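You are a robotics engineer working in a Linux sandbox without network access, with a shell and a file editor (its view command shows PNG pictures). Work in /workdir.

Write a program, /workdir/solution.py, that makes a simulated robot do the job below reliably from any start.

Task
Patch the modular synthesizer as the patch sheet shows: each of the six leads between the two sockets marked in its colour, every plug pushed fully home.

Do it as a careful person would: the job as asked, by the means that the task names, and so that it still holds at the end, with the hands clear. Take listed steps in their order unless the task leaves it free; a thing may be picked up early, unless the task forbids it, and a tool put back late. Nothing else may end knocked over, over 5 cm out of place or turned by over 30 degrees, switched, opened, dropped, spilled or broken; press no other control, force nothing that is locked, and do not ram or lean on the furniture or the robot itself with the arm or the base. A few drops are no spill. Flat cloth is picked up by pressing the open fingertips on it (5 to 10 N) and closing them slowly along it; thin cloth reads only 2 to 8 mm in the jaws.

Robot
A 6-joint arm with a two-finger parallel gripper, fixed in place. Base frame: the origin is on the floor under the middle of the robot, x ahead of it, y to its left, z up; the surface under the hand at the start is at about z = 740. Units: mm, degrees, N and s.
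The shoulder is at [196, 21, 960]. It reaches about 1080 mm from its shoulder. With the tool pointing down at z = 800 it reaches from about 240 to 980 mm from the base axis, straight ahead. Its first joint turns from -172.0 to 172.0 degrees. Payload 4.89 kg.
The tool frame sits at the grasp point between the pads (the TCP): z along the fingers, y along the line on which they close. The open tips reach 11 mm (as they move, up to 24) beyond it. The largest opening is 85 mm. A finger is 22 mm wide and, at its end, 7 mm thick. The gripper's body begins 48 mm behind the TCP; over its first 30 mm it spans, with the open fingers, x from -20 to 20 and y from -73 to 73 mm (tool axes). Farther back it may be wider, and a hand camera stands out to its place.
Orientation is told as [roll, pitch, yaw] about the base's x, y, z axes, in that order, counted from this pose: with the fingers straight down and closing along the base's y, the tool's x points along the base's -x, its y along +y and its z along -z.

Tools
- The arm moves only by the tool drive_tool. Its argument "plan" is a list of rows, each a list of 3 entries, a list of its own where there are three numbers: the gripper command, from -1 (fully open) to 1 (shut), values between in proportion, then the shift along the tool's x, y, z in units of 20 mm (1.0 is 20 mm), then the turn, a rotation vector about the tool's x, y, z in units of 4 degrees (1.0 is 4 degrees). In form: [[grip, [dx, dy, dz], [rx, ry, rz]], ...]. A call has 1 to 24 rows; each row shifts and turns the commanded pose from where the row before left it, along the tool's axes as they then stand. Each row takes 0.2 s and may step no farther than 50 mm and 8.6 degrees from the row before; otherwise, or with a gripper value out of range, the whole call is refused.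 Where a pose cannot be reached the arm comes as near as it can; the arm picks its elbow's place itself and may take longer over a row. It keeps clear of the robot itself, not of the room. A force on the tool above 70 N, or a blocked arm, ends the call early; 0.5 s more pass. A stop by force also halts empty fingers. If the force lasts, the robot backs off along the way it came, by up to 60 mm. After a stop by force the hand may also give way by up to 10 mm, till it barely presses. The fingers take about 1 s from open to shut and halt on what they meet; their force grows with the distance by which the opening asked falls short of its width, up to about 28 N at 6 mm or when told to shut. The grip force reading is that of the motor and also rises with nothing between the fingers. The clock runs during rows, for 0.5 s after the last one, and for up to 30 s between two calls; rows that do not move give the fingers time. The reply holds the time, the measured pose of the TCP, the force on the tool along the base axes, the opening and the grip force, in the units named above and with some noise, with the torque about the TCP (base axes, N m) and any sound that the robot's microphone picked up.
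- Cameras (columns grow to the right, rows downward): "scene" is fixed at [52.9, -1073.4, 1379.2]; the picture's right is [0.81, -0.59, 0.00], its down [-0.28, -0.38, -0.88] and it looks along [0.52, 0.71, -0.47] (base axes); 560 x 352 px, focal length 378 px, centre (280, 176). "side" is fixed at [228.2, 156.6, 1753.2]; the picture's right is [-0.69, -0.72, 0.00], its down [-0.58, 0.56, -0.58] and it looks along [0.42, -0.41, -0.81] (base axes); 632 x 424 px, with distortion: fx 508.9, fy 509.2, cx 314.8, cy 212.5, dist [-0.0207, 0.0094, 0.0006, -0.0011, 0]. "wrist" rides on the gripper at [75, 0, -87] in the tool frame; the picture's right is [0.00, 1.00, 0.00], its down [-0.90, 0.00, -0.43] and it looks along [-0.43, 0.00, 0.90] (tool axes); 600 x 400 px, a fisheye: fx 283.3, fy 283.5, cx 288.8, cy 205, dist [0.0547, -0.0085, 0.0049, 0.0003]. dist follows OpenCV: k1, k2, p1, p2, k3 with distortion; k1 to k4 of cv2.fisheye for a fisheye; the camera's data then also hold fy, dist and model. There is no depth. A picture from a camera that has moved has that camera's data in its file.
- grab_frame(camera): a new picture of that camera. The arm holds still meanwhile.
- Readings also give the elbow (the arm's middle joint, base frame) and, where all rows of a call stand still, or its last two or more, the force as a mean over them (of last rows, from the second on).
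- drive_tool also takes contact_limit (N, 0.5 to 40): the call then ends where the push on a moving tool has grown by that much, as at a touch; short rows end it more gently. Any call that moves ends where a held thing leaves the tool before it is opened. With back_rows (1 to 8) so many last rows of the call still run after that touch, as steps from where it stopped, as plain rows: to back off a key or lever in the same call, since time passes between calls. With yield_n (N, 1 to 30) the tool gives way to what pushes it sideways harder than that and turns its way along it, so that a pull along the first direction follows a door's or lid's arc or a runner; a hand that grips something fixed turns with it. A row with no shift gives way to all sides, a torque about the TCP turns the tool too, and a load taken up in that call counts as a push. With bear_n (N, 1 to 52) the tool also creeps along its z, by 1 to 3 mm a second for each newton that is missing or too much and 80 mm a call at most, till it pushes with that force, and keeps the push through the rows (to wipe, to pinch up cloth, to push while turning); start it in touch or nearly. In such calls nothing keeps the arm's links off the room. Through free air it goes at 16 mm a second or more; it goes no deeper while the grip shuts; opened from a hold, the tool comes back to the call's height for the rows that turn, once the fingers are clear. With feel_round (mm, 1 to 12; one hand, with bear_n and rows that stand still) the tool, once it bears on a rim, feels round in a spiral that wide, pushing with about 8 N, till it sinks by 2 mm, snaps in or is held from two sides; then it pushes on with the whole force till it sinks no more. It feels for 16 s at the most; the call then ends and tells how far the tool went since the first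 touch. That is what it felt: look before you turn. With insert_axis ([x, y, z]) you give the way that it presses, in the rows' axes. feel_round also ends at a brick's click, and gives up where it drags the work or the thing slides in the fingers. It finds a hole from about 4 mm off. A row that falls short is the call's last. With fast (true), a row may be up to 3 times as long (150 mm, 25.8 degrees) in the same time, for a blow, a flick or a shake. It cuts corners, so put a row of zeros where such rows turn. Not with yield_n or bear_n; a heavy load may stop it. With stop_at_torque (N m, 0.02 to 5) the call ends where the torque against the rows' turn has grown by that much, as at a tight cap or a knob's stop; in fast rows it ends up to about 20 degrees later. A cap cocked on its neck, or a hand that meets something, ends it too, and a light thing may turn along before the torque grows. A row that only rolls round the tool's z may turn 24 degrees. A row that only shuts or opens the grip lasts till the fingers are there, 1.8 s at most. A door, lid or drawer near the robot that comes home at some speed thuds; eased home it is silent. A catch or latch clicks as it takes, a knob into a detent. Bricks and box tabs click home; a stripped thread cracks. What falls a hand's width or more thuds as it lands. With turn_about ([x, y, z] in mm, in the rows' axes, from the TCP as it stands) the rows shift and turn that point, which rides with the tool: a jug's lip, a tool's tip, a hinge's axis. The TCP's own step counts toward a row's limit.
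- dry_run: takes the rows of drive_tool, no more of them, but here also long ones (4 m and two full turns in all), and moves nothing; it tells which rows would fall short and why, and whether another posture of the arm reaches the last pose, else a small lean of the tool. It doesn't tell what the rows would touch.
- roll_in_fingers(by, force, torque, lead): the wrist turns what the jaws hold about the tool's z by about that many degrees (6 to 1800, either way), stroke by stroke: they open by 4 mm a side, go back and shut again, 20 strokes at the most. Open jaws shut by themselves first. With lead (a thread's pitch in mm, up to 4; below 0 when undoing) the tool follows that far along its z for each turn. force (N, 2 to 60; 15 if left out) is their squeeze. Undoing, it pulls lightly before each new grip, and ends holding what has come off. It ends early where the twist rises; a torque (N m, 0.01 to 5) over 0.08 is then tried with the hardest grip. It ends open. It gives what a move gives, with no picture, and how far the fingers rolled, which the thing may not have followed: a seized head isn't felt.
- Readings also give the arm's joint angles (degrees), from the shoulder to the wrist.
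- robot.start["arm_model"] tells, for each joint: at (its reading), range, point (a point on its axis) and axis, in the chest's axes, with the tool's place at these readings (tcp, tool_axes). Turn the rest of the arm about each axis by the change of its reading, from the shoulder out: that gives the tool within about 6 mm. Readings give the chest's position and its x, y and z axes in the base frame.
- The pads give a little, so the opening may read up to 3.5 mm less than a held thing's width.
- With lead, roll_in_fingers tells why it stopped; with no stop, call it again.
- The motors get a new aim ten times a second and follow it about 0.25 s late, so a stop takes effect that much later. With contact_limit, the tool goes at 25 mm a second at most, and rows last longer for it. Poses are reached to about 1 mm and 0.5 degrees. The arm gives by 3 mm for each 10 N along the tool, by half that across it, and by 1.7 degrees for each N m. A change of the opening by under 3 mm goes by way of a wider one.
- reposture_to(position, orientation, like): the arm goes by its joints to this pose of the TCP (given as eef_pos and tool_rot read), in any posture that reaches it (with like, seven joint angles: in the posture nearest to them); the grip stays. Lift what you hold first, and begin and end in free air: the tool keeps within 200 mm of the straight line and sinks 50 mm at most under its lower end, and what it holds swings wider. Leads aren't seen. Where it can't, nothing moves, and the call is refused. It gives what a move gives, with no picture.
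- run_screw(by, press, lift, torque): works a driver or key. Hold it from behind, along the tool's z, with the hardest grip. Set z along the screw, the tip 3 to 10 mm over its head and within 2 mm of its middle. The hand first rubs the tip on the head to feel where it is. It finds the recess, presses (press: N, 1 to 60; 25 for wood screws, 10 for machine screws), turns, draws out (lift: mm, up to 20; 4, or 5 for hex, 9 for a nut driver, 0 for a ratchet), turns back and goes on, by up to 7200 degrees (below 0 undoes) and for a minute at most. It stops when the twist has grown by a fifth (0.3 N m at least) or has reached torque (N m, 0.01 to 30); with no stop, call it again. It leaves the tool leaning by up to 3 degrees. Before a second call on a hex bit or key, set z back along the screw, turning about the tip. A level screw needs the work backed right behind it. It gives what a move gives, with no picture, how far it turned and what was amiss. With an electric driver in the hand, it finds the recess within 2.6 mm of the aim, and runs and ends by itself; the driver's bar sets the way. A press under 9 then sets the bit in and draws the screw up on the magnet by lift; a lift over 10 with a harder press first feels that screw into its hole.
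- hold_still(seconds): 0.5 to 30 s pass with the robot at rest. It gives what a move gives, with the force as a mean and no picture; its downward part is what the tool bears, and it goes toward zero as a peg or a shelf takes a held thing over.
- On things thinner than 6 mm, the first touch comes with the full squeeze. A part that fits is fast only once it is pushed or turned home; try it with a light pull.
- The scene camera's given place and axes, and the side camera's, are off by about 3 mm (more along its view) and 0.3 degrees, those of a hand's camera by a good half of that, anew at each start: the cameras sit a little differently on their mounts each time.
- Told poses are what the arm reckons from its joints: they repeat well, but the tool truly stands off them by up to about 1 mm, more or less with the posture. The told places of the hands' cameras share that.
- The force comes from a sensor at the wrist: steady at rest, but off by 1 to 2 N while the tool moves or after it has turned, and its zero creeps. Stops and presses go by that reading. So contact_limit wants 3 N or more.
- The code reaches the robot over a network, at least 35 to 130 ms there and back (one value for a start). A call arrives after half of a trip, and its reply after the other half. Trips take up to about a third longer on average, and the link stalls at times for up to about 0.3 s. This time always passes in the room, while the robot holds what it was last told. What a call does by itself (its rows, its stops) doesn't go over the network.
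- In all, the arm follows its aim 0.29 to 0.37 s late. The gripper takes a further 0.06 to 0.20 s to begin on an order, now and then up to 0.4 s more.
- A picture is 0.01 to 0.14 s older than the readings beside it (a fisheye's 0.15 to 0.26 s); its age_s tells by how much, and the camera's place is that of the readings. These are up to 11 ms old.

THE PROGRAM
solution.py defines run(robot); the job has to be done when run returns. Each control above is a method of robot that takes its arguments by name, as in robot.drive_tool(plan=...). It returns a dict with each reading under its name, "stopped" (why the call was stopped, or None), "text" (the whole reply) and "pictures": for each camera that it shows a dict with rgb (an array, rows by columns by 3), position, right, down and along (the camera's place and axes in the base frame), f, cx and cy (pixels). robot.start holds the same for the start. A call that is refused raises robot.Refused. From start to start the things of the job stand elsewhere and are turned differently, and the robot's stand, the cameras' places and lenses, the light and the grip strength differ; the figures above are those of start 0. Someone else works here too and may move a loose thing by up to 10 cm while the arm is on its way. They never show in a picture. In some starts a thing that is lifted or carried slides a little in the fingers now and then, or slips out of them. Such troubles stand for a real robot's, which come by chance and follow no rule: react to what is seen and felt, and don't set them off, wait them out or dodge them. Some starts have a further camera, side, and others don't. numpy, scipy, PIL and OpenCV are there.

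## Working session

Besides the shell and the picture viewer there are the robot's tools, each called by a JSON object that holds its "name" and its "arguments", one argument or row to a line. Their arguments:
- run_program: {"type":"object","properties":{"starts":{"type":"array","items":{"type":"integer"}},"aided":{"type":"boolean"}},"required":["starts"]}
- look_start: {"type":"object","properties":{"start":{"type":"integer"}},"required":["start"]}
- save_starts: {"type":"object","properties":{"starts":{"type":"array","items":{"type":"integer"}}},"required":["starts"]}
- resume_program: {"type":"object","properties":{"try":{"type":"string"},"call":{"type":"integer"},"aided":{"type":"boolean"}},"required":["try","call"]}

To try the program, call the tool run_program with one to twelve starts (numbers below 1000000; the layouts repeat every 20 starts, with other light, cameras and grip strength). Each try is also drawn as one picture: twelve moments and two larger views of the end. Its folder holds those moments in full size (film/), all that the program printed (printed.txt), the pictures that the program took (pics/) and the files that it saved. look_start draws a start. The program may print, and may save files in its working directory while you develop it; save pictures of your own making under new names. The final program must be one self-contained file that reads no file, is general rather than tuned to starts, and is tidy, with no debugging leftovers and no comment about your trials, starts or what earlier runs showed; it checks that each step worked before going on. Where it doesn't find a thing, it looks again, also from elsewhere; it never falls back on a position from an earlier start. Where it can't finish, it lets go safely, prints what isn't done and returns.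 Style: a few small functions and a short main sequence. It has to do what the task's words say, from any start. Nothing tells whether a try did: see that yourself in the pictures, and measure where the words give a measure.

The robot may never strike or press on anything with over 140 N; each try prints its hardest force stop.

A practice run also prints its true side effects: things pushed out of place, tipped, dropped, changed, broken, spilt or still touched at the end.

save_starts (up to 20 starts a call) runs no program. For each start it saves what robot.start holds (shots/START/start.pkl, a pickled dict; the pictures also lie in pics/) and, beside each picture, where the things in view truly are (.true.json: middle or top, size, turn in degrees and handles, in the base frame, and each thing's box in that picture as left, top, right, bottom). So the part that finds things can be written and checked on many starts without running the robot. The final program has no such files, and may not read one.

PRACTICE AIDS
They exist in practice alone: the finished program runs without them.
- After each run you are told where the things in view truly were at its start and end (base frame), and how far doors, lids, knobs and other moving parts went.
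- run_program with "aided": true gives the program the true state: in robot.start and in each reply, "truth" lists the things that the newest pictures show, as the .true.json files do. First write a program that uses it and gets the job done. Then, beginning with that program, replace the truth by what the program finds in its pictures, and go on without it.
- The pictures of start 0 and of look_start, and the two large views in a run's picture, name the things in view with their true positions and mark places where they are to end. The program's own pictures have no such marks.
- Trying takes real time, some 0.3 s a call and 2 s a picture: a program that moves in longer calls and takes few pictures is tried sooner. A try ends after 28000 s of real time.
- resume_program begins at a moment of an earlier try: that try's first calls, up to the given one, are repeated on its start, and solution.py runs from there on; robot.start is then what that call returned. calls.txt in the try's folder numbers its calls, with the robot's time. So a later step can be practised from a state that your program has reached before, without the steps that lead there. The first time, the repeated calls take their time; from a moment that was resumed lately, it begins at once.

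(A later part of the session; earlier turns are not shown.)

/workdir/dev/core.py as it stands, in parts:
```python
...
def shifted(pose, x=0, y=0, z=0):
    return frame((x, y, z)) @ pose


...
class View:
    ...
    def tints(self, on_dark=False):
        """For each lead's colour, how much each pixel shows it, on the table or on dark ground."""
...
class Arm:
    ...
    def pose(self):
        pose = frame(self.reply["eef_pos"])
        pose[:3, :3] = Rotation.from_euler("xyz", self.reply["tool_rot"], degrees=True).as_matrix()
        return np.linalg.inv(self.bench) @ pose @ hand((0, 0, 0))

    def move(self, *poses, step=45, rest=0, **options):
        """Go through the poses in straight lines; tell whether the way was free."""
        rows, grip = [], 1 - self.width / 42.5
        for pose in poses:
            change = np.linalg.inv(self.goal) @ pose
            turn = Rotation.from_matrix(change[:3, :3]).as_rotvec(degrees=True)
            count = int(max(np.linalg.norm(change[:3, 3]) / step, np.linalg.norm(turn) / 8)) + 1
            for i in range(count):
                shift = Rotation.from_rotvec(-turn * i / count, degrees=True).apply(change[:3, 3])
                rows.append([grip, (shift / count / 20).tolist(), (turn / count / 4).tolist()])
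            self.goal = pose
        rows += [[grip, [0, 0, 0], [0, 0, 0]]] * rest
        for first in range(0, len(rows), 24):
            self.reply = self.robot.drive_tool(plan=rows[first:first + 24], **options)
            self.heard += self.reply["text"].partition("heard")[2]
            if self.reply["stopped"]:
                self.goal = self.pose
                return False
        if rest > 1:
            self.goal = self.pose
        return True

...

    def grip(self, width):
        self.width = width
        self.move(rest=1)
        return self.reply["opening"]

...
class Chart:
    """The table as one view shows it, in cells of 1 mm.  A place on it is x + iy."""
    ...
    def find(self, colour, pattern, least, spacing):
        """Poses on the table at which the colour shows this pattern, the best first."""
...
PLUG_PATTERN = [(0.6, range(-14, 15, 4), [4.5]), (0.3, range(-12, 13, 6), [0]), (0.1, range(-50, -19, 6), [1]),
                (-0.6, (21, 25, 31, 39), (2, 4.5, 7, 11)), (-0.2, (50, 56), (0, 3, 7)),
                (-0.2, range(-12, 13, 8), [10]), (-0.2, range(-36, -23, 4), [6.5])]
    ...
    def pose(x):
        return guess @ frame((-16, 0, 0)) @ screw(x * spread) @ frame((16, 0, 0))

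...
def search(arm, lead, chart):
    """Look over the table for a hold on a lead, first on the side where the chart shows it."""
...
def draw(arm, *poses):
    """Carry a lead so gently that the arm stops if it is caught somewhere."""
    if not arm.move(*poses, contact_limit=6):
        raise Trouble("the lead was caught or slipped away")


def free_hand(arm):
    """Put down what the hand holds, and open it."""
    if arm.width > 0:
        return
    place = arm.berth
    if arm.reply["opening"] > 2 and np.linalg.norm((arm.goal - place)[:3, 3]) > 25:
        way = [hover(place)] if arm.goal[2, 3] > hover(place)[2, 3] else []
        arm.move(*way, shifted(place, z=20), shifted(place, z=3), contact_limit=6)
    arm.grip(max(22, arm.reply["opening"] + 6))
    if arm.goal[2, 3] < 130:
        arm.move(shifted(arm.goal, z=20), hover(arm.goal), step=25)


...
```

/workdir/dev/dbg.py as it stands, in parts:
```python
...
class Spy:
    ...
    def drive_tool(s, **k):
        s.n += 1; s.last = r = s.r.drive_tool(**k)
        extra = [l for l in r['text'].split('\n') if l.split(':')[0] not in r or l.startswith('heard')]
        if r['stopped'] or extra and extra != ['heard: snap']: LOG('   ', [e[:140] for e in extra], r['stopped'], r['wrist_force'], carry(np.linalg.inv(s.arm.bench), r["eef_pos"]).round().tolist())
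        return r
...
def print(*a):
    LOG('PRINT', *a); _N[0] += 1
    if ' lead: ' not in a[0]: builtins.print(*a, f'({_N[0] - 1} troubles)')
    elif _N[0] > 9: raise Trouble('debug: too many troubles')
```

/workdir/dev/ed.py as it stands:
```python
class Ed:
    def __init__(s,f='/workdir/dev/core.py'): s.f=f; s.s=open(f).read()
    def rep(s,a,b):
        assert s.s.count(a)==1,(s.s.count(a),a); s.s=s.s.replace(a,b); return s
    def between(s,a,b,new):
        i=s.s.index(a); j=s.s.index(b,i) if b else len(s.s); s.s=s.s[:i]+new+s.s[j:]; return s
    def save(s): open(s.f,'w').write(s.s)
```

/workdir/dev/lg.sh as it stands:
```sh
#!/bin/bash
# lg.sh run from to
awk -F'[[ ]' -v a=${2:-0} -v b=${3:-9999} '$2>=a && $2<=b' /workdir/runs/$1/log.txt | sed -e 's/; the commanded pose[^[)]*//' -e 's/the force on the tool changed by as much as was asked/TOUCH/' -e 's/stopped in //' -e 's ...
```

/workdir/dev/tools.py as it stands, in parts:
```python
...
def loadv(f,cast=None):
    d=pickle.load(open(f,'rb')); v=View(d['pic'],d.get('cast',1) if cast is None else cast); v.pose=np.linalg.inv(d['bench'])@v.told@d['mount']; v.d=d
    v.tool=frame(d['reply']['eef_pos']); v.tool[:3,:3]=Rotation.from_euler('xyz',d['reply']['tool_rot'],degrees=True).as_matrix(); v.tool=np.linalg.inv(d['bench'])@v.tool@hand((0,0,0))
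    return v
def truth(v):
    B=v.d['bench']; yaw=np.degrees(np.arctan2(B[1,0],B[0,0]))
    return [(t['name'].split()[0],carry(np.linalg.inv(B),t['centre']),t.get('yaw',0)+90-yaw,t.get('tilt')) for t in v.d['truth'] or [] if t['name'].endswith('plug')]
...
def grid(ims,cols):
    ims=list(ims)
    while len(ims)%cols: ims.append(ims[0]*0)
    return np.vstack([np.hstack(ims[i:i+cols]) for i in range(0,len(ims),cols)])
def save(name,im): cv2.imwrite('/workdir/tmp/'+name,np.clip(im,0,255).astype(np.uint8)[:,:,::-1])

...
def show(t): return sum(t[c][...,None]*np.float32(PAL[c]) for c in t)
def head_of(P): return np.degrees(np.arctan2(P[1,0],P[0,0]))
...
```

```bash
cd /workdir; for s in 37 25 24; do echo == $s; dev/lg.sh 015_start$s | grep -v -e ' shift ' -e ' push ' -e '] aim' | grep -B2 -e PRINT -e "'heard" -e TOUCH -e blocked | grep -v '^--' | cut -c1-100; done
```

```text
== 37
[28] held blue tip [-0.0,0.0,-0.5] pitch 0.1 contrast 0.40 open 12.7 [-2.1,-0.4,0.7]
[43] took 12.7 0.5 3.4
[45]     [] row 16: TOUCH[-4.4,-2.8,3.5] [-264.0,252.0,161.0]
[45] PRINT blue lead: the lead was caught or slipped away
[46]     [] row 13: TOUCH[3.6,3.0,-2.6] [-94.0,-17.0,188.0]
[47]     ['heard: thud'] None [3.1,2.8,-2.9] [-228.0,197.0,167.0]
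[181] held white tip [-0.3,0.4,4.7] pitch 6.6 contrast 0.42 open 12.7 [-4.4,-0.3,1.3]
[200] took 12.7 0.4 3.8
[202]     [] row 18: TOUCH[4.6,2.3,-4.2] [-266.0,-244.0,161.0]
[202] PRINT white lead: the lead was caught or slipped away
[203]     [] row 15: TOUCH[-3.5,-2.2,3.7] [-88.0,-84.0,187.0]
[204]     ['heard: thud'] None [-3.6,-2.8,4.0] [-235.0,-218.0,167.0]
[213] took 12.7 0.3 2.4
[215]     [] row 17: TOUCH[4.5,2.6,-3.3] [-261.0,-252.0,161.0]
[215] PRINT white lead: the lead was caught or slipped away
[216]     [] row 13: TOUCH[-4.2,-2.8,2.9] [-102.0,-99.0,187.0]
[217]     ['heard: thud'] None [-4.2,-2.6,3.6] [-230.0,-222.0,166.0]
[227] took 12.7 0.4 5.7
[229]     [] row 17: TOUCH[5.0,3.1,-3.3] [-247.0,-253.0,160.0]
[229] PRINT white lead: the lead was caught or slipped away
[230]     [] row 15: TOUCH[-4.3,-3.3,2.4] [-109.0,-108.0,188.0]
[231]     ['heard: thud'] None [-4.6,-3.0,2.5] [-238.0,-242.0,163.0]
[249]     ['heard: pop'] None [0.6,-0.1,-1.1] [-30.0,-112.0,140.0]
[257] held white tip [-0.0,0.2,1.8] pitch 0.2 contrast 0.37 open 12.7 [-1.0,-0.3,0.3]
[272] took 12.7 0.5 2.1
[274]     [] row 17: TOUCH[-3.6,-2.7,3.3] [-250.0,114.0,161.0]
[274] PRINT white lead: the lead was caught or slipped away
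[287] took 12.7 0.4 2.8
[289]     [] row 15: TOUCH[-3.6,-2.9,2.6] [-248.0,119.0,161.0]
[289] PRINT white lead: the lead was caught or slipped away
[310]     ['heard: pop'] None [-0.2,0.0,-0.7] [-30.0,-56.0,105.0]
[317] held white tip [-0.0,0.2,-0.5] pitch -0.5 contrast 0.40 open 12.7 [0.0,0.2,0.3]
[332] took 12.7 0.2 3.2
[334]     [] row 17: TOUCH[4.6,2.3,-4.3] [-225.0,-258.0,161.0]
[334] PRINT white lead: the lead was caught or slipped away
[335]     [] row 14: TOUCH[-3.5,-2.0,3.7] [-86.0,-84.0,188.0]
[336]     ['heard: thud'] None [-3.8,-1.9,3.5] [-200.0,-226.0,167.0]
[345] took 12.7 0.6 2.7
[347]     [] row 16: TOUCH[4.0,2.7,-3.9] [-225.0,-270.0,161.0]
[347] PRINT white lead: the lead was caught or slipped away
[348]     [] row 14: TOUCH[-3.8,-2.9,2.5] [-91.0,-89.0,188.0]
[349]     ['heard: thud'] None [-4.4,-2.8,3.0] [-218.0,-261.0,162.0]
[385] held green tip [-0.0,0.4,-0.7] pitch -1.1 contrast 0.44 open 12.7 [0.4,-0.3,-0.7]
[400] took 13.2 1.3 3.1
[401]     [] row 3: TOUCH[-1.9,1.8,-0.9] [133.0,-238.0,26.0]
[401] PRINT red lead: the lead was caught or slipped away
[413] took 12.7 0.7 2.8
[414]     [] row 3: TOUCH[-2.2,2.9,-2.6] [133.0,-241.0,27.0]
[414] PRINT red lead: the lead was caught or slipped away
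[414] PRINT Not done: debug: too many troubles. Leads left to patch: ['white','red']
== 25
[44] held blue tip [-0.0,0.7,-0.1] pitch -0.2 contrast 0.41 open 12.9 [1.5,-0.0,-0.7]
[61] took 12.9 0.3 3.3
[63]     [] row 16: TOUCH[1.0,1.2,-5.7] [-303.0,-249.0,161.0]
[63] PRINT blue lead: the lead was caught or slipped away
[64]     [] row 13: TOUCH[-0.8,-1.2,5.1] [-89.0,78.0,187.0]
[65]     ['heard: thud'] None [-0.8,-1.2,5.4] [-262.0,-189.0,166.0]
[141] landing 110
[147] held yellow tip [-0.0,0.8,2.2] pitch 2.2 contrast 0.47 open 12.9 [1.1,-0.8,-0.0]
[170]     ['heard: pop'] None [0.4,0.1,0.1] [-30.0,56.0,106.0]
[278] held green tip [-0.0,0.7,-0.6] pitch -0.6 contrast 0.43 open 12.9 [0.4,-0.9,-0.1]
[293] took 12.9 0.0 3.3
[295]     [] row 13: TOUCH[-0.5,0.4,6.5] [-194.0,190.0,160.0]
[295] PRINT green lead: the lead was caught or slipped away
[296]     [] row 13: TOUCH[0.2,0.6,-6.2] [-86.0,-27.0,187.0]
[297]     ['heard: thud'] None [0.3,0.3,-6.0] [-191.0,182.0,162.0]
[306] took 12.9 -0.1 3.9
[308]     [] row 13: TOUCH[-0.7,-0.5,5.4] [-191.0,201.0,161.0]
[308] PRINT green lead: the lead was caught or slipped away
[328]     ['heard: pop'] None [0.2,-0.1,-0.4] [-29.0,-0.0,142.0]
[336] held green tip [-0.1,0.8,3.1] pitch 3.7 contrast 0.45 open 12.9 [0.5,-0.3,-0.4]
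[354] took 12.9 0.3 4.1
[356]     [] row 19: TOUCH[1.5,1.4,-6.1] [-290.0,-220.0,161.0]
[356] PRINT green lead: the lead was caught or slipped away
[357]     [] row 15: TOUCH[-1.3,-1.4,5.9] [-99.0,-40.0,188.0]
[358]     ['heard: thud'] None [-1.5,-1.3,5.9] [-252.0,-187.0,165.0]
[369] took 12.9 0.0 2.7
[371]     [] row 17: TOUCH[1.1,1.2,-6.0] [-284.0,-198.0,162.0]
[371] PRINT green lead: the lead was caught or slipped away
[372]     [] row 15: TOUCH[-1.2,-1.4,5.7] [-87.0,-30.0,188.0]
[373]     ['heard: thud'] None [-1.4,-1.4,5.6] [-263.0,-182.0,164.0]
[411] held red tip [-0.0,1.1,-0.6] pitch -0.1 contrast 0.47 open 12.9 [1.3,-0.7,-0.2]
[426] took 12.9 0.0 3.3
[428]     [] row 14: TOUCH[-1.2,-0.8,6.3] [-228.0,273.0,160.0]
[428] PRINT red lead: the lead was caught or slipped away
[440] took 12.9 0.1 4.5
[442]     [] row 13: TOUCH[-0.4,-0.8,5.3] [-227.0,274.0,160.0]
[442] PRINT red lead: the lead was caught or slipped away
[462]     ['heard: pop'] None [0.4,0.0,0.1] [-29.0,112.0,144.0]
[500] unseen set()
[502] unseen set()
[502] PRINT All six leads are patched.
== 24
[47] held blue tip [-0.0,0.3,-0.0] pitch -0.6 contrast 0.44 open 12.7 [-0.3,-0.4,-0.8]
[62] took 12.7 -0.3 0.0
[64]     [] row 14: TOUCH[0.0,2.4,4.1] [-279.0,-225.0,161.0]
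[64] PRINT blue lead: the lead was caught or slipped away
[140] landing 110
[146] held yellow tip [-0.0,-0.0,1.3] pitch 0.8 contrast 0.48 open 12.7 [-0.0,0.4,-0.5]
[173]     ['heard: pop'] None [0.3,0.3,-0.5] [-29.0,56.0,105.0]
[223] held white tip [-0.0,0.5,0.1] pitch -1.9 contrast 0.34 open 12.7 [3.0,0.0,-1.9]
[241] took 12.7 -0.4 0.1
[243]     [] row 18: TOUCH[0.0,3.2,5.1] [-288.0,-224.0,161.0]
[243] PRINT white lead: the lead was caught or slipped away
[244]     [] row 17: TOUCH[0.0,-2.9,-5.3] [-96.0,-90.0,187.0]
[245]     ['heard: thud'] None [-0.3,-3.0,-5.1] [-288.0,-224.0,143.0]
[258] took 12.7 -0.2 3.0
[260]     [] row 17: TOUCH[-0.2,1.7,5.2] [-280.0,-225.0,160.0]
[260] PRINT white lead: the lead was caught or slipped away
[281]     ['heard: pop'] None [0.8,0.0,-0.2] [-30.0,-112.0,142.0]
[330] held green tip [-0.0,-0.0,-0.2] pitch -0.8 contrast 0.48 open 12.7 [-0.2,-0.3,-0.3]
[345] took 12.7 -0.3 -0.2
[347]     [] row 15: TOUCH[-0.8,3.4,4.0] [-252.0,-264.0,161.0]
[347] PRINT green lead: the lead was caught or slipped away
[359] took 12.7 -0.2 -0.4
[361]     [] row 15: TOUCH[-1.6,2.0,4.7] [-189.0,-180.0,161.0]
[361] PRINT green lead: the lead was caught or slipped away
[392] took 3.1 -0.1 0.1
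[393] landing 110
[408]     [] row 6: TOUCH[0.4,-0.6,2.1] [-189.0,126.0,46.0]
[447] unseen set()
[449] unseen set()
[449] PRINT All six leads are patched.
```

```bash
cd /workdir; cat > dev/t32.py <<'E'
# where the far plug ends after each landing
from tools import *
import re
for r in sorted(sum((glob.glob(f'/workdir/runs/{p}_start*') for p in sys.argv[1:]),[])):
    L=open(r+'/log.txt').read().split('\n'); out=[]; land=None; held=False
    for l in L:
        m=re.search(r'landing (-?\d+)',l)
        if m: land=int(m[1]); held=False; col=None
        if 'snap' in l: held=True
        m=re.search(r'^\[(\d+).*aim (\w+) .*-> \((-?\d+),(-?\d+),(-?\d+)°\)( \w\w\w)?',l)
        if m and land is not None: out.append(f"{m[2][0]}{'' if held else '*'}{land}>({m[3]},{m[4]},{m[5]}){(m[6] or '')[1:2].upper() if m[6] and m[6][1]!='c' else ''}"); land=None
        if 'pop' in l and land is not None: out.append(f'{land}>POP{l[:4]}'); land=None
    print(r[14:].replace('start',''),' '.join(out))
E
python3 dev/t32.py 013 015; dev/lg.sh 015_start25 147 170;  dev/lg.sh 015_start24 146 173
```

```text
013_1 b*110>(-205,173,76) b-120>(-230,-235,-72) o-120>(-267,-237,-112) y110>(-225,237,104) w*-120>(-171,150,36) w110>(-182,69,72) g-110>(-252,-265,-108) r*110>(-188,198,64) r70>(-89,196,84)
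013_13 b*-110>(-210,-174,-80) b110>(-211,281,76) o-110>(-247,-265,-104) y110>(-228,248,100) w*-110>(-212,146,64) w110>(-257,145,112) g-110>(-257,-255,-112) r110>(-253,269,112)
013_8 b*-110>(-197,-181,-68) b110>(-217,291,68) o*-110>(-229,41,76) 110>POP[126 o-140>(-301,-208,-120) y110>(-233,243,104) w-110>(-265,-287,-112) g-110>(-236,-263,-108) r110>(-199,222,120) r70>(-90,222,80)
015_20 b*100>(-222,-36,-80) b-120>(-256,-255,-108) b-140>(-283,-216,-120) o*-120>(-236,-404,-124)C o*-130>(-283,-346,-24) o*-120>(-203,88,84)
015_22 b110>(-255,256,120) o-120>(-258,-249,-108) y110>(-258,259,108) w*-120>(-192,-138,-80) w110>(-214,119,56) g-120>(-245,-210,-96) r110>(-263,277,112)
015_24 b*110>(-188,174,64) b-130>(-280,-226,-100) o110>(-249,225,104) y110>(-256,259,108) y-120>(-235,-181,-104) w-130>(-287,-224,-132) w110>(-229,184,96) g-110>(-251,-263,-112) r*110>(-187,126,84) r70>(-103,275,68)
015_25 b*110>(-202,-152,-64) b-120>(-305,-252,-120) o-120>(-275,-241,-112) 110>POP[170 y-110>(-196,-196,-92) w-120>(-258,-240,-116) g*-120>(-185,-184,-48) g100>(-194,190,92) g-140>(-290,-223,-148) r110>(-228,275,108) r70>(-103,270,60)
015_30 b-110>(-208,-260,-88) o*-110>(-187,-165,-68) o120>(-240,166,80) y*-110>(-242,-122,-80) y130>(-314,231,126) w-110>(-257,-287,-112) g-110>(-235,-265,-104) r110>(-229,251,104)
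015_31 b110>(-252,258,116) o-110>(-239,-257,-112) y110>(-227,247,104)
015_35 b110>(-234,264,100) o-120>(-270,-235,-108) y110>(-222,209,108) w-120>(-259,-231,-104) g-120>(-254,-223,-124) r110>(-224,258,116)
015_37 b110>(-263,250,120) o-120>(-256,-261,-108) y*110>(-232,-34,-80) y-110>(-202,-134,-100) w-120>(-268,-247,-128) w120>(-252,113,128) w-110>(-225,-258,-120) g110>(-261,209,112)
015_38 b*110>(-199,163,68) b70>(-116,60,-8) o110>(-217,202,96) y110>(-228,240,100) w110>(-262,159,108) g110>(-220,177,108) r110>(-242,264,116)
[147] held yellow tip [-0.0,0.8,2.2] pitch 2.2 contrast 0.47 open 12.9 [1.1,-0.8,-0.0]
[150]   push [0.4,0.3,-0.1] [-15.0,-1.0,0.0] : snap
[155] shift [-0.1  0.   0. ] 0.88
[157] aim yellow from (-120,270,320)  -> None
[159] aim yellow from (-159,-1,319) (-322,234,148)0.98 -> None
[161] aim yellow from (-121,-270,320)  -> None
[163] aim yellow from (-19,329,279)  -> None
[165] aim yellow from (-20,-329,279)  -> None
[170]     ['heard: pop'] None [0.4,0.1,0.1] [-30.0,56.0,106.0]
[146] held yellow tip [-0.0,-0.0,1.3] pitch 0.8 contrast 0.48 open 12.7 [-0.0,0.4,-0.5]
[149]   push [1.1,-0.2,-0.0] [-15.0,0.0,2.0] : snap
[154] shift [ 0.1  0.1 -0. ] 0.87
[156] aim yellow from (-119,270,320) (-260,272,108)0.98 -> (-256,259,108) c3
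[158] aim yellow from (-256,259,161)  -> None
[160] aim yellow from (-160,-0,320) (-260,272,108)0.91 -> (-256,259,108) c3
[162] aim yellow from (-256,259,161)  -> None
[164] aim yellow from (-119,-270,322)  -> None
[166] aim yellow from (-21,331,279)  -> None
[168] aim yellow from (-19,-330,279)  -> None
[173]     ['heard: pop'] None [0.3,0.3,-0.5] [-29.0,56.0,105.0]
```

```bash
cd /workdir; cat > dev/t30.py <<'E'
# t30.py colour run:call ...  raw view and chart
from tools import *
ims=[]; col=sys.argv[1]
for a in sys.argv[2:]:
    r,c=a.split(':'); v=loadv(f'/workdir/runs/{r.replace("_","_start")}/v{int(c):03d}.pkl'); ch=Chart(v,v.tool); ch.scores=[]
    F=ch.find(col,PLUG_PATTERN,.4,15)[:3]
    print(c,v.pose[:3,3].round(),[(P[:2,3].tolist(),round(head_of(P)),round(float(s),2)) for P,s in zip(F,ch.scores)],[(t[1].round().tolist(),round(t[2]),t[3]) for t in truth(v) if t[0]==col])
    im=show(ch.leads)+40*ch.near[...,None]+ch.hidden[...,None]*(0,0,60)
    ims+=[v.rgb,cv2.resize(im[::-1,::-1],(600,400),interpolation=cv2.INTER_AREA)]
save('a.png',grid(ims,2))
E
python3 dev/t30.py yellow 015_24:158
```

```text
158 [-219.  151.  190.] [([-258.0, 270.0], 104, 0.62), ([-252.0, 256.0], 80, 0.48), ([-262.0, 286.0], 104, 0.4)] [([-6.0, 56.0, 84.0], 0, 90), ([-262.0, 279.0, 6.0], -72, 90)]
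```

View /workdir/tmp/a.png

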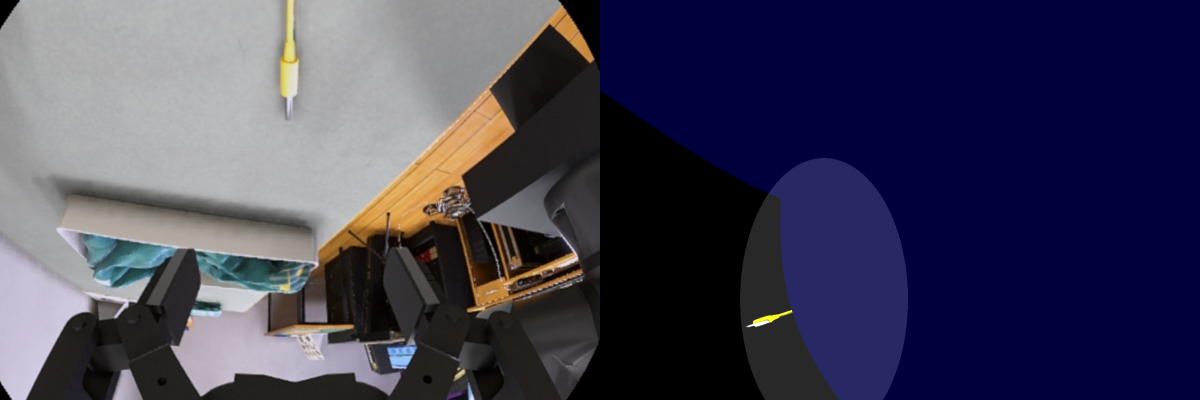

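```bash
cd /workdir; cat > dev/t33.py <<'E'
from tools import *
np.set_printoptions(linewidth=200,suppress=True)
v=loadv('/workdir/runs/015_start24/v158.pkl'); print(v.d['cast'])
h=cv2.cvtColor(cv2.GaussianBlur(v.rgb,(0,0),.7),cv2.COLOR_RGB2HSV)
t=v.tints()
for r in (80,):
    print(v.d['pic']['rgb'][r,276:304].T); print(h[r,276:304,0].round().astype(int)); print((100*h[r,276:304,1]).round().astype(int)); print((100*t['yellow'][r,276:304]).astype(int))
z=lambda im: cv2.resize(im[20:130,255:325],None,fx=4,fy=4,interpolation=cv2.INTER_NEAREST)
save('a.png',grid([z(v.rgb),z(show(t)),z(show(v.tints(True)))],3))
E
python3 dev/t33.py; sed -n 1,200p dev/t16.py; ls dev tmp
```

```text
[1.0490377  1.0413389  0.90962344]
[[158 154 153 159 191 217 230 237 238 237 237 238 238 237 237 238 236 235 237 239 237 215 183 165 162 162 166 170]
 [156 151 146 147 172 193 208 220 226 229 231 233 233 233 233 234 232 231 232 233 227 203 173 160 159 160 163 167]
 [136 131 123 109 105  92  85  90 102 115 131 148 161 169 175 181 180 184 197 206 199 166 136 129 134 137 141 144]]
[ 11  27  36  42  45  48  51  53  55  56  57  57  57  57  56  55  54  52  42 358  13  33  39  43  45  43  35  33]
[ 1  3  9 22 37 50 56 55 50 44 36 29 23 18 15 13 12  9  5  2  4 10 12 10  5  3  2  2]
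[  0   0   0  30  79 100 100 100 100 100  91  67  38  17   2   0   0   0   0   0   0   0   0   0   0   0   0   0]
# cache charts
from tools import *
import os,zlib
from multiprocessing import Pool
def key(f): return '/workdir/tmp/ch/'+'_'.join(f.split('/')[-2:])
def make(f):
    if os.path.exists(key(f)): return
    try: v=loadv(f)
    except KeyError: return
    if v.d['reply']['opening']<80 or np.allclose(v.d['bench'],np.eye(4)) or v.tool[2,3]>400: return
    run=f.split('/')[-2]; s=int(run.split('start')[1])
    if run[:3]<'008': v=loadv(f,cast_s(s))
    if int(f[-7:-4])<=10 and not 240<v.tool[2,3]: return
    ch=Chart(v,v.tool)
    q=lambda a:np.uint8(np.clip(a,0,1)*255)
    d=dict(leads={k:q(a) for k,a in ch.leads.items()},near=ch.near,hidden=q(ch.hidden),T=truth(v),tool=v.tool,f=f)
    open(key(f),'wb').write(zlib.compress(pickle.dumps(d),1))
def load(k):
    d=pickle.loads(zlib.decompress(open(k,'rb').read())); ch=Chart.__new__(Chart)
    ch.leads={k:np.float32(a)/255 for k,a in d['leads'].items()}; ch.near=d['near']; ch.hidden=np.float32(d['hidden'])/255; ch.T=d['T']; ch.tool=d['tool']; ch.f=d['f']
    return ch
if __name__=='__main__':
    os.makedirs('/workdir/tmp/ch',exist_ok=True)
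    F=[f for f in sorted(glob.glob('/workdir/runs/%s_*/v*.pkl'%sys.argv[1])) if not ('011_start17' in f and int(f[-7:-4])>140 or '011_start6' in f and int(f[-7:-4])>260)]
    with Pool(2) as p: p.map(make,F)
    print(len(glob.glob('/workdir/tmp/ch/*')))
dev:
core.py
core_old.py
core_v1.py
core_v2.py
core_v3.py
dbg.py
ed.py
exp1.py
lg.sh
lib0.py
meas.py
meas2.py
mont.py
t1.py
t10.py
t11.py
t12.py
t13.py
t14.py
t15.py
t16.py
t17.py
t18.py
t19.py
t2.py
t20.py
t21.py
t22.py
t23.py
t24.py
t25.py
t26.py
t27.py
t28.py
t29.py
t3.py
t30.py
t31.py
t32.py
t33.py
t4.py
t5.py
t6.py
t7.py
t8.py
t9.py
tile.py
tools.py
truths.py
tv.py

tmp:
a.png
b.png
ch
close.pkl
feat.pkl
m_scene0.png
m_scene1.png
m_scene2.png
m_side0.png
m_side1.png
m_side2.png
m_wrist0.png
m_wrist1.png
m_wrist2.png
t13_new.txt
t13_old.txt
```

View /workdir/tmp/a.png

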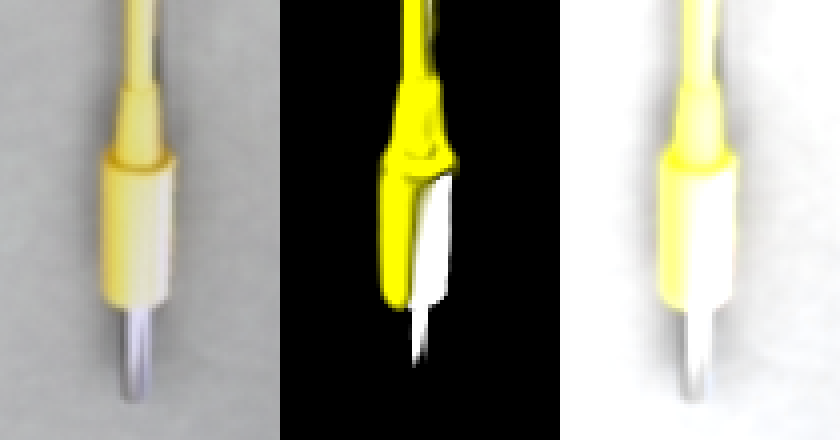

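```bash
cd /workdir/dev; python3 - <<'E'
from ed import *
e=Ed()
e.rep("def move(self, *poses, step=45, rest=0, **options):","def move(self, *poses, step=45, rest=0, batch=24, **options):")
e.rep("""range(0, len(rows), 24):
            self.reply = self.robot.drive_tool(plan=rows[first:first + 24], **options)""","""range(0, len(rows), batch):
            self.reply = self.robot.drive_tool(plan=rows[first:first + batch], **options)""")
e.rep('''    def grip(self, width):''','''    def ease(self, *poses):
        """Move, but stop at a light pull.  The calls are short, as the force drifts while the tool turns."""
        return self.move(*poses, batch=3, contact_limit=7)

    def grip(self, width):''')
e.rep("""    if not arm.move(*poses, contact_limit=6):""","""    if not arm.ease(*poses):""")
e.rep("""arm.move(*way, shifted(place, z=20), shifted(place, z=3), contact_limit=6)""","""arm.ease(*way, shifted(place, z=20), shifted(place, z=3))""")
e.save()
E
cd ..; cat dev/core.py dev/dbg.py > solution.py
```

```text
(no output)
```

{"name": "run_program", "arguments": {
  "starts": [20,31,23,27,29,32,34,36,39],
  "aided": true
}}

```text
start 20: the program ran to its end; ended at 5704 s after 2062 calls; force stops 0; side effects: none; picture: runs/016_start20/film.png
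truly, at the start (base frame, mm): red patch lead middle [684.0, -678.0, 743.0]; red plug middle [769.0, -584.0, 746.0], turned -51.0 degrees; red plug middle [794.0, -615.0, 746.0], turned -51.0 degrees; blue patch lead middle [565.0, -109.0, 743.0]; blue plug middle [690.0, -90.0, 746.0], turned -90.0 degrees; blue plug middle [690.0, -130.0, 746.0], turned -90.0 degrees; yellow patch lead middle [718.0, -30.0, 747.0]; yellow plug middle [832.0, 22.0, 746.0], turned -75.0 degrees; yellow plug middle [843.0, -17.0, 746.0], turned -75.0 degrees; green patch lead middle [548.0, -524.0, 743.0]; green plug middle [669.0, -492.0, 746.0], turned -84.0 degrees; green plug middle [674.0, -531.0, 746.0], turned -84.0 degrees; white patch lead middle [540.0, -3.0, 743.0]; white plug middle [666.0, -2.0, 746.0], turned -98.0 degrees; white plug middle [660.0, -41.0, 746.0], turned -98.0 degrees; orange patch lead middle [515.0, -708.0, 743.0]
truly, at the end (base frame, mm): red patch lead middle [546.0, -335.0, 829.0]; red plug middle [611.0, -204.0, 862.0], turned -86.0 degrees; red plug middle [480.0, -371.0, 750.0], turned -117.0 degrees; blue patch lead middle [533.0, -290.0, 775.0]; blue plug middle [610.0, -204.0, 825.0], turned -86.0 degrees; blue plug middle [622.0, -371.0, 788.0], turned -87.0 degrees; yellow patch lead middle [546.0, -162.0, 793.0]; yellow plug middle [615.0, -260.0, 825.0], turned 95.0 degrees; yellow plug middle [479.0, -56.0, 749.0], turned -101.0 degrees; green patch lead middle [506.0, -428.0, 816.0]; green plug middle [622.0, -371.0, 862.0], turned 93.0 degrees; green plug middle [510.0, -391.0, 746.0], turned 101.0 degrees; white patch lead middle [426.0, -363.0, 763.0]; white plug middle [587.0, -349.0, 755.0], turned 36.0 degrees; white plug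 middle [397.0, -375.0, 747.0], turned -164.0 degrees; orange patch lead middle [508.0, -463.0, 765.0]
Not done: debug: too many troubles. Leads left to patch: ['orange', 'yellow', 'white', 'green', 'red'] (10 troubles)

start 31: the program ran to its end; ended at 1074 s after 425 calls; force stops 0; side effects: none; picture: runs/016_start31/film.png
truly, at the start (base frame, mm): red patch lead middle [647.0, -494.0, 743.0]; red plug middle [770.0, -463.0, 746.0], turned -85.0 degrees; red plug middle [773.0, -502.0, 746.0], turned -85.0 degrees; blue patch lead middle [685.0, -21.0, 743.0]; blue plug middle [809.0, 3.0, 746.0], turned -88.0 degrees; blue plug middle [811.0, -37.0, 746.0], turned -88.0 degrees; yellow patch lead middle [737.0, 186.0, 743.0]; yellow plug middle [862.0, 206.0, 746.0], turned -90.0 degrees; yellow plug middle [862.0, 166.0, 746.0], turned -90.0 degrees; green patch lead middle [758.0, -384.0, 743.0]; green plug middle [882.0, -411.0, 746.0], turned -111.0 degrees; green plug middle [865.0, -447.0, 746.0], turned -112.0 degrees; white patch lead middle [705.0, 108.0, 743.0]; white plug middle [830.0, 123.0, 746.0], turned -92.0 degrees; white plug middle [828.0, 83.0, 746.0], turned -92.0 degrees; orange patch lead middle [754.0, -540.0, 743.0]
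truly, at the end (base frame, mm): red patch lead middle [615.0, -146.0, 814.0]; red plug middle [712.0, -104.0, 862.0], turned -88.0 degrees; red plug middle [714.0, -160.0, 862.0], turned 92.0 degrees; blue patch lead middle [624.0, -189.0, 783.0]; blue plug middle [712.0, -104.0, 825.0], turned -88.0 degrees; blue plug middle [717.0, -272.0, 788.0], turned 91.0 degrees; yellow patch lead middle [605.0, -193.0, 789.0]; yellow plug middle [715.0, -216.0, 825.0], turned -89.0 degrees; yellow plug middle [714.0, -160.0, 825.0], turned -88.0 degrees; green patch lead middle [608.0, -249.0, 826.0]; green plug middle [715.0, -216.0, 862.0], turned 92.0 degrees; green plug middle [717.0, -272.0, 862.0], turned -87.0 degrees; white patch lead middle [617.0, -308.0, 803.0]; white plug middle [715.0, -272.0, 825.0], turned 92.0 degrees; white plug middle [718.0, -328.0, 862.0], turned -89.0 degrees; orange patch lead middle [612.0, -280.0, 778.0]
All six leads are patched. (0 troubles)

start 23: the program ran to its end; ended at 982 s after 379 calls; force stops 0; side effects: none; picture: runs/016_start23/film.png
truly, at the start (base frame, mm): red patch lead middle [694.0, -357.0, 743.0]; red plug middle [814.0, -319.0, 746.0], turned -82.0 degrees; red plug middle [820.0, -359.0, 746.0], turned -82.0 degrees; blue patch lead middle [540.0, 158.0, 743.0]; blue plug middle [666.0, 162.0, 746.0], turned -97.0 degrees; blue plug middle [661.0, 122.0, 746.0], turned -97.0 degrees; yellow patch lead middle [466.0, 245.0, 743.0]; yellow plug middle [591.0, 263.0, 746.0], turned -91.0 degrees; yellow plug middle [590.0, 222.0, 746.0], turned -91.0 degrees; green patch lead middle [606.0, -265.0, 743.0]; green plug middle [730.0, -243.0, 746.0], turned -89.0 degrees;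 green plug middle [731.0, -283.0, 746.0], turned -89.0 degrees; white patch lead middle [714.0, 272.0, 743.0]; white plug middle [831.0, 224.0, 746.0], turned -121.0 degrees; white plug middle [810.0, 190.0, 746.0], turned -121.0 degrees; orange patch lead middle [585.0, -418.0, 743.0]
truly, at the end (base frame, mm): red patch lead middle [539.0, 24.0, 823.0]; red plug middle [645.0, 51.0, 862.0], turned 88.0 degrees; red plug middle [644.0, -5.0, 862.0], turned 88.0 degrees; blue patch lead middle [545.0, -25.0, 779.0]; blue plug middle [640.0, -117.0, 788.0], turned -92.0 degrees; blue plug middle [645.0, 51.0, 825.0], turned -91.0 degrees; yellow patch lead middle [532.0, -29.0, 789.0]; yellow plug middle [642.0, -61.0, 825.0], turned -92.0 degrees; yellow plug middle [643.0, -5.0, 825.0], turned -92.0 degrees; green patch lead middle [544.0, -75.0, 816.0]; green plug middle [642.0, -61.0, 862.0], turned 88.0 degrees; green plug middle [640.0, -117.0, 862.0], turned -92.0 degrees; white patch lead middle [540.0, -165.0, 807.0]; white plug middle [638.0, -173.0, 862.0], turned -94.0 degrees; white plug middle [640.0, -117.0, 825.0], turned 88.0 degrees; orange patch lead middle [539.0, -107.0, 787.0]
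All six leads are patched. (0 troubles)

start 27: the program ran to its end; ended at 838 s after 329 calls; force stops 0; side effects: none; picture: runs/016_start27/film.png
truly, at the start (base frame, mm): red patch lead middle [777.0, -446.0, 743.0]; red plug middle [890.0, -390.0, 746.0], turned -73.0 degrees; red plug middle [902.0, -428.0, 746.0], turned -73.0 degrees; blue patch lead middle [665.0, -10.0, 743.0]; blue plug middle [790.0, 10.0, 746.0], turned -90.0 degrees; blue plug middle [790.0, -30.0, 746.0], turned -90.0 degrees; yellow patch lead middle [748.0, 159.0, 743.0]; yellow plug middle [870.0, 193.0, 746.0], turned -83.0 degrees; yellow plug middle [875.0, 153.0, 746.0], turned -83.0 degrees; green patch lead middle [655.0, -438.0, 744.0]; green plug middle [777.0, -404.0, 746.0], turned -83.0 degrees; green plug middle [781.0, -444.0, 747.0], turned -84.0 degrees; white patch lead middle [740.0, 52.0, 743.0]; white plug middle [855.0, 102.0, 746.0], turned -76.0 degrees; white plug middle [865.0, 63.0, 746.0], turned -76.0 degrees; orange patch lead middle [792.0, -630.0, 743.0]
truly, at the end (base frame, mm): red patch lead middle [615.0, -128.0, 820.0]; red plug middle [722.0, -150.0, 862.0], turned -89.0 degrees; red plug middle [721.0, -94.0, 862.0], turned -89.0 degrees; blue patch lead middle [631.0, -180.0, 784.0]; blue plug middle [721.0, -94.0, 825.0], turned -89.0 degrees; blue plug middle [724.0, -262.0, 788.0], turned 91.0 degrees; yellow patch lead middle [613.0, -181.0, 789.0]; yellow plug middle [723.0, -206.0, 825.0], turned -89.0 degrees; yellow plug middle [722.0, -150.0, 825.0], turned -89.0 degrees; green patch lead middle [626.0, -226.0, 816.0]; green plug middle [723.0, -206.0, 862.0], turned 91.0 degrees; green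 plug middle [724.0, -262.0, 862.0], turned -89.0 degrees; white patch lead middle [621.0, -299.0, 802.0]; white plug middle [726.0, -318.0, 862.0], turned -89.0 degrees; white plug middle [724.0, -262.0, 825.0], turned -89.0 degrees; orange patch lead middle [620.0, -271.0, 779.0]
All six leads are patched. (0 troubles)

start 29: the program ran to its end; ended at 905 s after 365 calls; force stops 0; side effects: none; picture: runs/016_start29/film.png
truly, at the start (base frame, mm): red patch lead middle [590.0, -574.0, 743.0]; red plug middle [716.0, -566.0, 746.0], turned -96.0 degrees; red plug middle [712.0, -607.0, 747.0], turned -94.0 degrees; blue patch lead middle [572.0, -109.0, 743.0]; blue plug middle [698.0, -95.0, 746.0], turned -92.0 degrees; blue plug middle [696.0, -135.0, 746.0], turned -92.0 degrees; yellow patch lead middle [560.0, 109.0, 743.0]; yellow plug middle [685.0, 93.0, 746.0], turned -106.0 degrees; yellow plug middle [674.0, 55.0, 746.0], turned -106.0 degrees; green patch lead middle [569.0, -504.0, 743.0]; green plug middle [694.0, -491.0, 746.0], turned -93.0 degrees; green plug middle [692.0, -531.0, 746.0], turned -93.0 degrees; white patch lead middle [703.0, -25.0, 743.0]; white plug middle [828.0, -13.0, 746.0], turned -94.0 degrees; white plug middle [826.0, -53.0, 746.0], turned -94.0 degrees; orange patch lead middle [659.0, -638.0, 744.0]
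truly, at the end (base frame, mm): red patch lead middle [511.0, -235.0, 829.0]; red plug middle [620.0, -198.0, 862.0], turned 90.0 degrees; red plug middle [620.0, -254.0, 862.0], turned 90.0 degrees; blue patch lead middle [522.0, -278.0, 779.0]; blue plug middle [620.0, -366.0, 788.0], turned -90.0 degrees; blue plug middle [620.0, -198.0, 825.0], turned -90.0 degrees; yellow patch lead middle [510.0, -285.0, 790.0]; yellow plug middle [620.0, -310.0, 825.0], turned -90.0 degrees; yellow plug middle [620.0, -254.0, 825.0], turned -90.0 degrees; green patch lead middle [513.0, -338.0, 822.0]; green plug middle [620.0, -310.0, 862.0], turned -90.0 degrees; green plug middle [620.0, -366.0, 862.0], turned -90.0 degrees; white patch lead middle [510.0, -409.0, 820.0]; white plug middle [620.0, -366.0, 825.0], turned 90.0 degrees; white plug middle [620.0, -422.0, 862.0], turned 90.0 degrees; orange patch lead middle [518.0, -375.0, 775.0]
All six leads are patched. (0 troubles)

start 32: the program ran to its end; ended at 977 s after 400 calls; force stops 0; side effects: none; picture: runs/016_start32/film.png
truly, at the start (base frame, mm): red patch lead middle [664.0, -384.0, 743.0]; red plug middle [788.0, -361.0, 746.0], turned -89.0 degrees; red plug middle [789.0, -401.0, 746.0], turned -89.0 degrees; blue patch lead middle [664.0, 93.0, 743.0]; blue plug middle [789.0, 115.0, 746.0], turned -89.0 degrees; blue plug middle [790.0, 74.0, 746.0], turned -89.0 degrees; yellow patch lead middle [622.0, 249.0, 743.0]; yellow plug middle [738.0, 300.0, 746.0], turned -75.0 degrees; yellow plug middle [748.0, 262.0, 746.0], turned -75.0 degrees; green patch lead middle [552.0, -265.0, 743.0]; green plug middle [666.0, -212.0, 746.0], turned -74.0 degrees; green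 plug middle [677.0, -250.0, 746.0], turned -74.0 degrees; white patch lead middle [821.0, 171.0, 743.0]; white plug middle [939.0, 126.0, 746.0], turned -120.0 degrees; white plug middle [919.0, 91.0, 746.0], turned -120.0 degrees; orange patch lead middle [708.0, -487.0, 743.0]
truly, at the end (base frame, mm): red patch lead middle [652.0, -24.0, 816.0]; red plug middle [754.0, 10.0, 862.0], turned -93.0 degrees; red plug middle [750.0, -46.0, 862.0], turned 87.0 degrees; blue patch lead middle [659.0, -69.0, 783.0]; blue plug middle [754.0, 10.0, 825.0], turned -93.0 degrees; blue plug middle [744.0, -158.0, 788.0], turned 86.0 degrees; yellow patch lead middle [640.0, -69.0, 787.0]; yellow plug middle [747.0, -102.0, 825.0], turned -94.0 degrees; yellow plug middle [750.0, -46.0, 825.0], turned -93.0 degrees; green patch lead middle [648.0, -123.0, 814.0]; green plug middle [744.0, -158.0, 862.0], turned -95.0 degrees; green plug middle [747.0, -102.0, 862.0], turned 86.0 degrees; white patch lead middle [638.0, -164.0, 809.0]; white plug middle [743.0, -158.0, 825.0], turned 87.0 degrees; white plug middle [740.0, -213.0, 862.0], turned -94.0 degrees; orange patch lead middle [646.0, -169.0, 798.0]
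All six leads are patched. (1 troubles)

start 34: the program ran to its end; ended at 8 s after 10 calls; force stops 0; side effects: none; picture: runs/016_start34/film.png
truly, at the start (base frame, mm): red patch lead middle [544.0, 541.0, 745.0]; red plug middle [507.0, 658.0, 746.0], turned 5.0 degrees; red plug middle [558.0, 672.0, 747.0], turned -3.0 degrees; blue patch lead middle [52.0, 442.0, 743.0]; blue plug middle [51.0, 569.0, 747.0], turned -8.0 degrees; blue plug middle [91.0, 563.0, 746.0], turned -8.0 degrees; yellow patch lead middle [50.0, 661.0, 743.0]; yellow plug middle [30.0, 785.0, 746.0], turned 0.0 degrees; yellow plug middle [70.0, 785.0, 746.0], turned 0.0 degrees; green patch lead middle [467.0, 430.0, 743.0]; green plug middle [426.0, 550.0, 746.0], turned 10.0 degrees; green plug middle [466.0, 557.0, 746.0], turned 10.0 degrees; white patch lead middle [6.0, 581.0, 743.0]; white plug middle [-49.0, 692.0, 746.0], turned 21.0 degrees; white plug middle [-12.0, 707.0, 746.0], turned 21.0 degrees; orange patch lead middle [576.0, 596.0, 744.0]
truly, at the end (base frame, mm): red patch lead middle [544.0, 541.0, 745.0]; red plug middle [507.0, 658.0, 746.0], turned 5.0 degrees; red plug middle [558.0, 672.0, 747.0], turned -3.0 degrees; blue patch lead middle [52.0, 442.0, 743.0]; blue plug middle [51.0, 569.0, 747.0], turned -8.0 degrees; blue plug middle [91.0, 563.0, 746.0], turned -8.0 degrees; yellow patch lead middle [50.0, 661.0, 743.0]; yellow plug middle [30.0, 785.0, 746.0], turned 0.0 degrees; yellow plug middle [70.0, 785.0, 746.0], turned 0.0 degrees; green patch lead middle [467.0, 430.0, 743.0]; green plug middle [426.0, 550.0, 746.0], turned 10.0 degrees; green plug middle [466.0, 557.0, 746.0], turned 10.0 degrees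; white patch lead middle [6.0, 581.0, 743.0]; white plug middle [-49.0, 692.0, 746.0], turned 21.0 degrees; white plug middle [-12.0, 707.0, 746.0], turned 21.0 degrees; orange patch lead middle [576.0, 596.0, 744.0]
Not done: the synthesizer's panel was not found. Leads left to patch: all (0 troubles)

start 36: the program ran to its end; ended at 950 s after 367 calls; force stops 0; side effects: none; picture: runs/016_start36/film.png
truly, at the start (base frame, mm): red patch lead middle [679.0, -530.0, 743.0]; red plug middle [802.0, -561.0, 746.0], turned -95.0 degrees; blue patch lead middle [566.0, -106.0, 743.0]; blue plug middle [691.0, -89.0, 746.0], turned -91.0 degrees; blue plug middle [690.0, -129.0, 746.0], turned -91.0 degrees; yellow patch lead middle [719.0, -3.0, 743.0]; yellow plug middle [816.0, 64.0, 746.0], turned -50.0 degrees; yellow plug middle [842.0, 34.0, 746.0], turned -50.0 degrees; green patch lead middle [550.0, -518.0, 744.0]; green plug middle [673.0, -488.0, 746.0], turned -85.0 degrees; green plug middle [676.0, -528.0, 747.0], turned -86.0 degrees; white patch lead middle [683.0, -59.0, 743.0]; white plug middle [804.0, -24.0, 746.0], turned -81.0 degrees; white plug middle [810.0, -63.0, 746.0], turned -81.0 degrees; orange patch lead middle [478.0, -659.0, 743.0]; orange plug middle [605.0, -659.0, 746.0], turned -99.0 degrees
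truly, at the end (base frame, mm): red patch lead middle [535.0, -225.0, 820.0]; red plug middle [641.0, -250.0, 862.0], turned -91.0 degrees; red plug middle [642.0, -194.0, 862.0], turned -91.0 degrees; blue patch lead middle [549.0, -277.0, 785.0]; blue plug middle [642.0, -194.0, 825.0], turned -91.0 degrees; blue plug middle [639.0, -362.0, 788.0], turned 89.0 degrees; yellow patch lead middle [533.0, -271.0, 788.0]; yellow plug middle [640.0, -306.0, 825.0], turned -91.0 degrees; yellow plug middle [641.0, -250.0, 825.0], turned -91.0 degrees; green patch lead middle [543.0, -321.0, 816.0]; green plug middle [640.0, -306.0, 862.0], turned 89.0 degrees; green plug middle [639.0, -362.0, 862.0], turned -91.0 degrees; white patch lead middle [534.0, -400.0, 808.0]; white plug middle [638.0, -362.0, 825.0], turned 89.0 degrees; white plug middle [638.0, -418.0, 862.0], turned 89.0 degrees; orange patch lead middle [537.0, -371.0, 786.0]
All six leads are patched. (0 troubles)

start 39: the program ran to its end; ended at 842 s after 331 calls; force stops 0; side effects: none; picture: runs/016_start39/film.png
truly, at the start (base frame, mm): red patch lead middle [299.0, -797.0, 743.0]; red plug middle [411.0, -856.0, 746.0], turned -127.0 degrees; red plug middle [387.0, -888.0, 746.0], turned -127.0 degrees; blue patch lead middle [645.0, -454.0, 743.0]; blue plug middle [750.0, -524.0, 746.0], turned -133.0 degrees; blue plug middle [723.0, -554.0, 746.0], turned -133.0 degrees; yellow patch lead middle [773.0, -291.0, 743.0]; yellow plug middle [845.0, -395.0, 746.0], turned -154.0 degrees; yellow plug middle [809.0, -412.0, 746.0], turned -154.0 degrees; green patch lead middle [326.0, -693.0, 743.0]; green plug middle [428.0, -767.0, 746.0], turned -135.0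 degrees; green plug middle [400.0, -795.0, 746.0], turned -135.0 degrees; white patch lead middle [681.0, -372.0, 743.0]; white plug middle [779.0, -451.0, 746.0], turned -138.0 degrees; white plug middle [750.0, -478.0, 746.0], turned -138.0 degrees; orange patch lead middle [178.0, -773.0, 743.0]
truly, at the end (base frame, mm): red patch lead middle [532.0, -505.0, 813.0]; red plug middle [627.0, -550.0, 862.0], turned -137.0 degrees; red plug middle [586.0, -588.0, 862.0], turned 41.0 degrees; blue patch lead middle [503.0, -541.0, 784.0]; blue plug middle [627.0, -550.0, 825.0], turned -137.0 degrees; blue plug middle [505.0, -665.0, 788.0], turned 43.0 degrees; yellow patch lead middle [491.0, -528.0, 788.0]; yellow plug middle [546.0, -626.0, 825.0], turned -137.0 degrees; yellow plug middle [586.0, -588.0, 825.0], turned -137.0 degrees; green patch lead middle [464.0, -566.0, 818.0]; green plug middle [545.0, -626.0, 862.0], turned 43.0 degrees; green plug middle [505.0, -665.0, 862.0], turned -137.0 degrees; white patch lead middle [411.0, -613.0, 802.0]; white plug middle [505.0, -665.0, 825.0], turned 43.0 degrees; white plug middle [464.0, -703.0, 862.0], turned -137.0 degrees; orange patch lead middle [428.0, -597.0, 785.0]
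All six leads are patched. (0 troubles)
```

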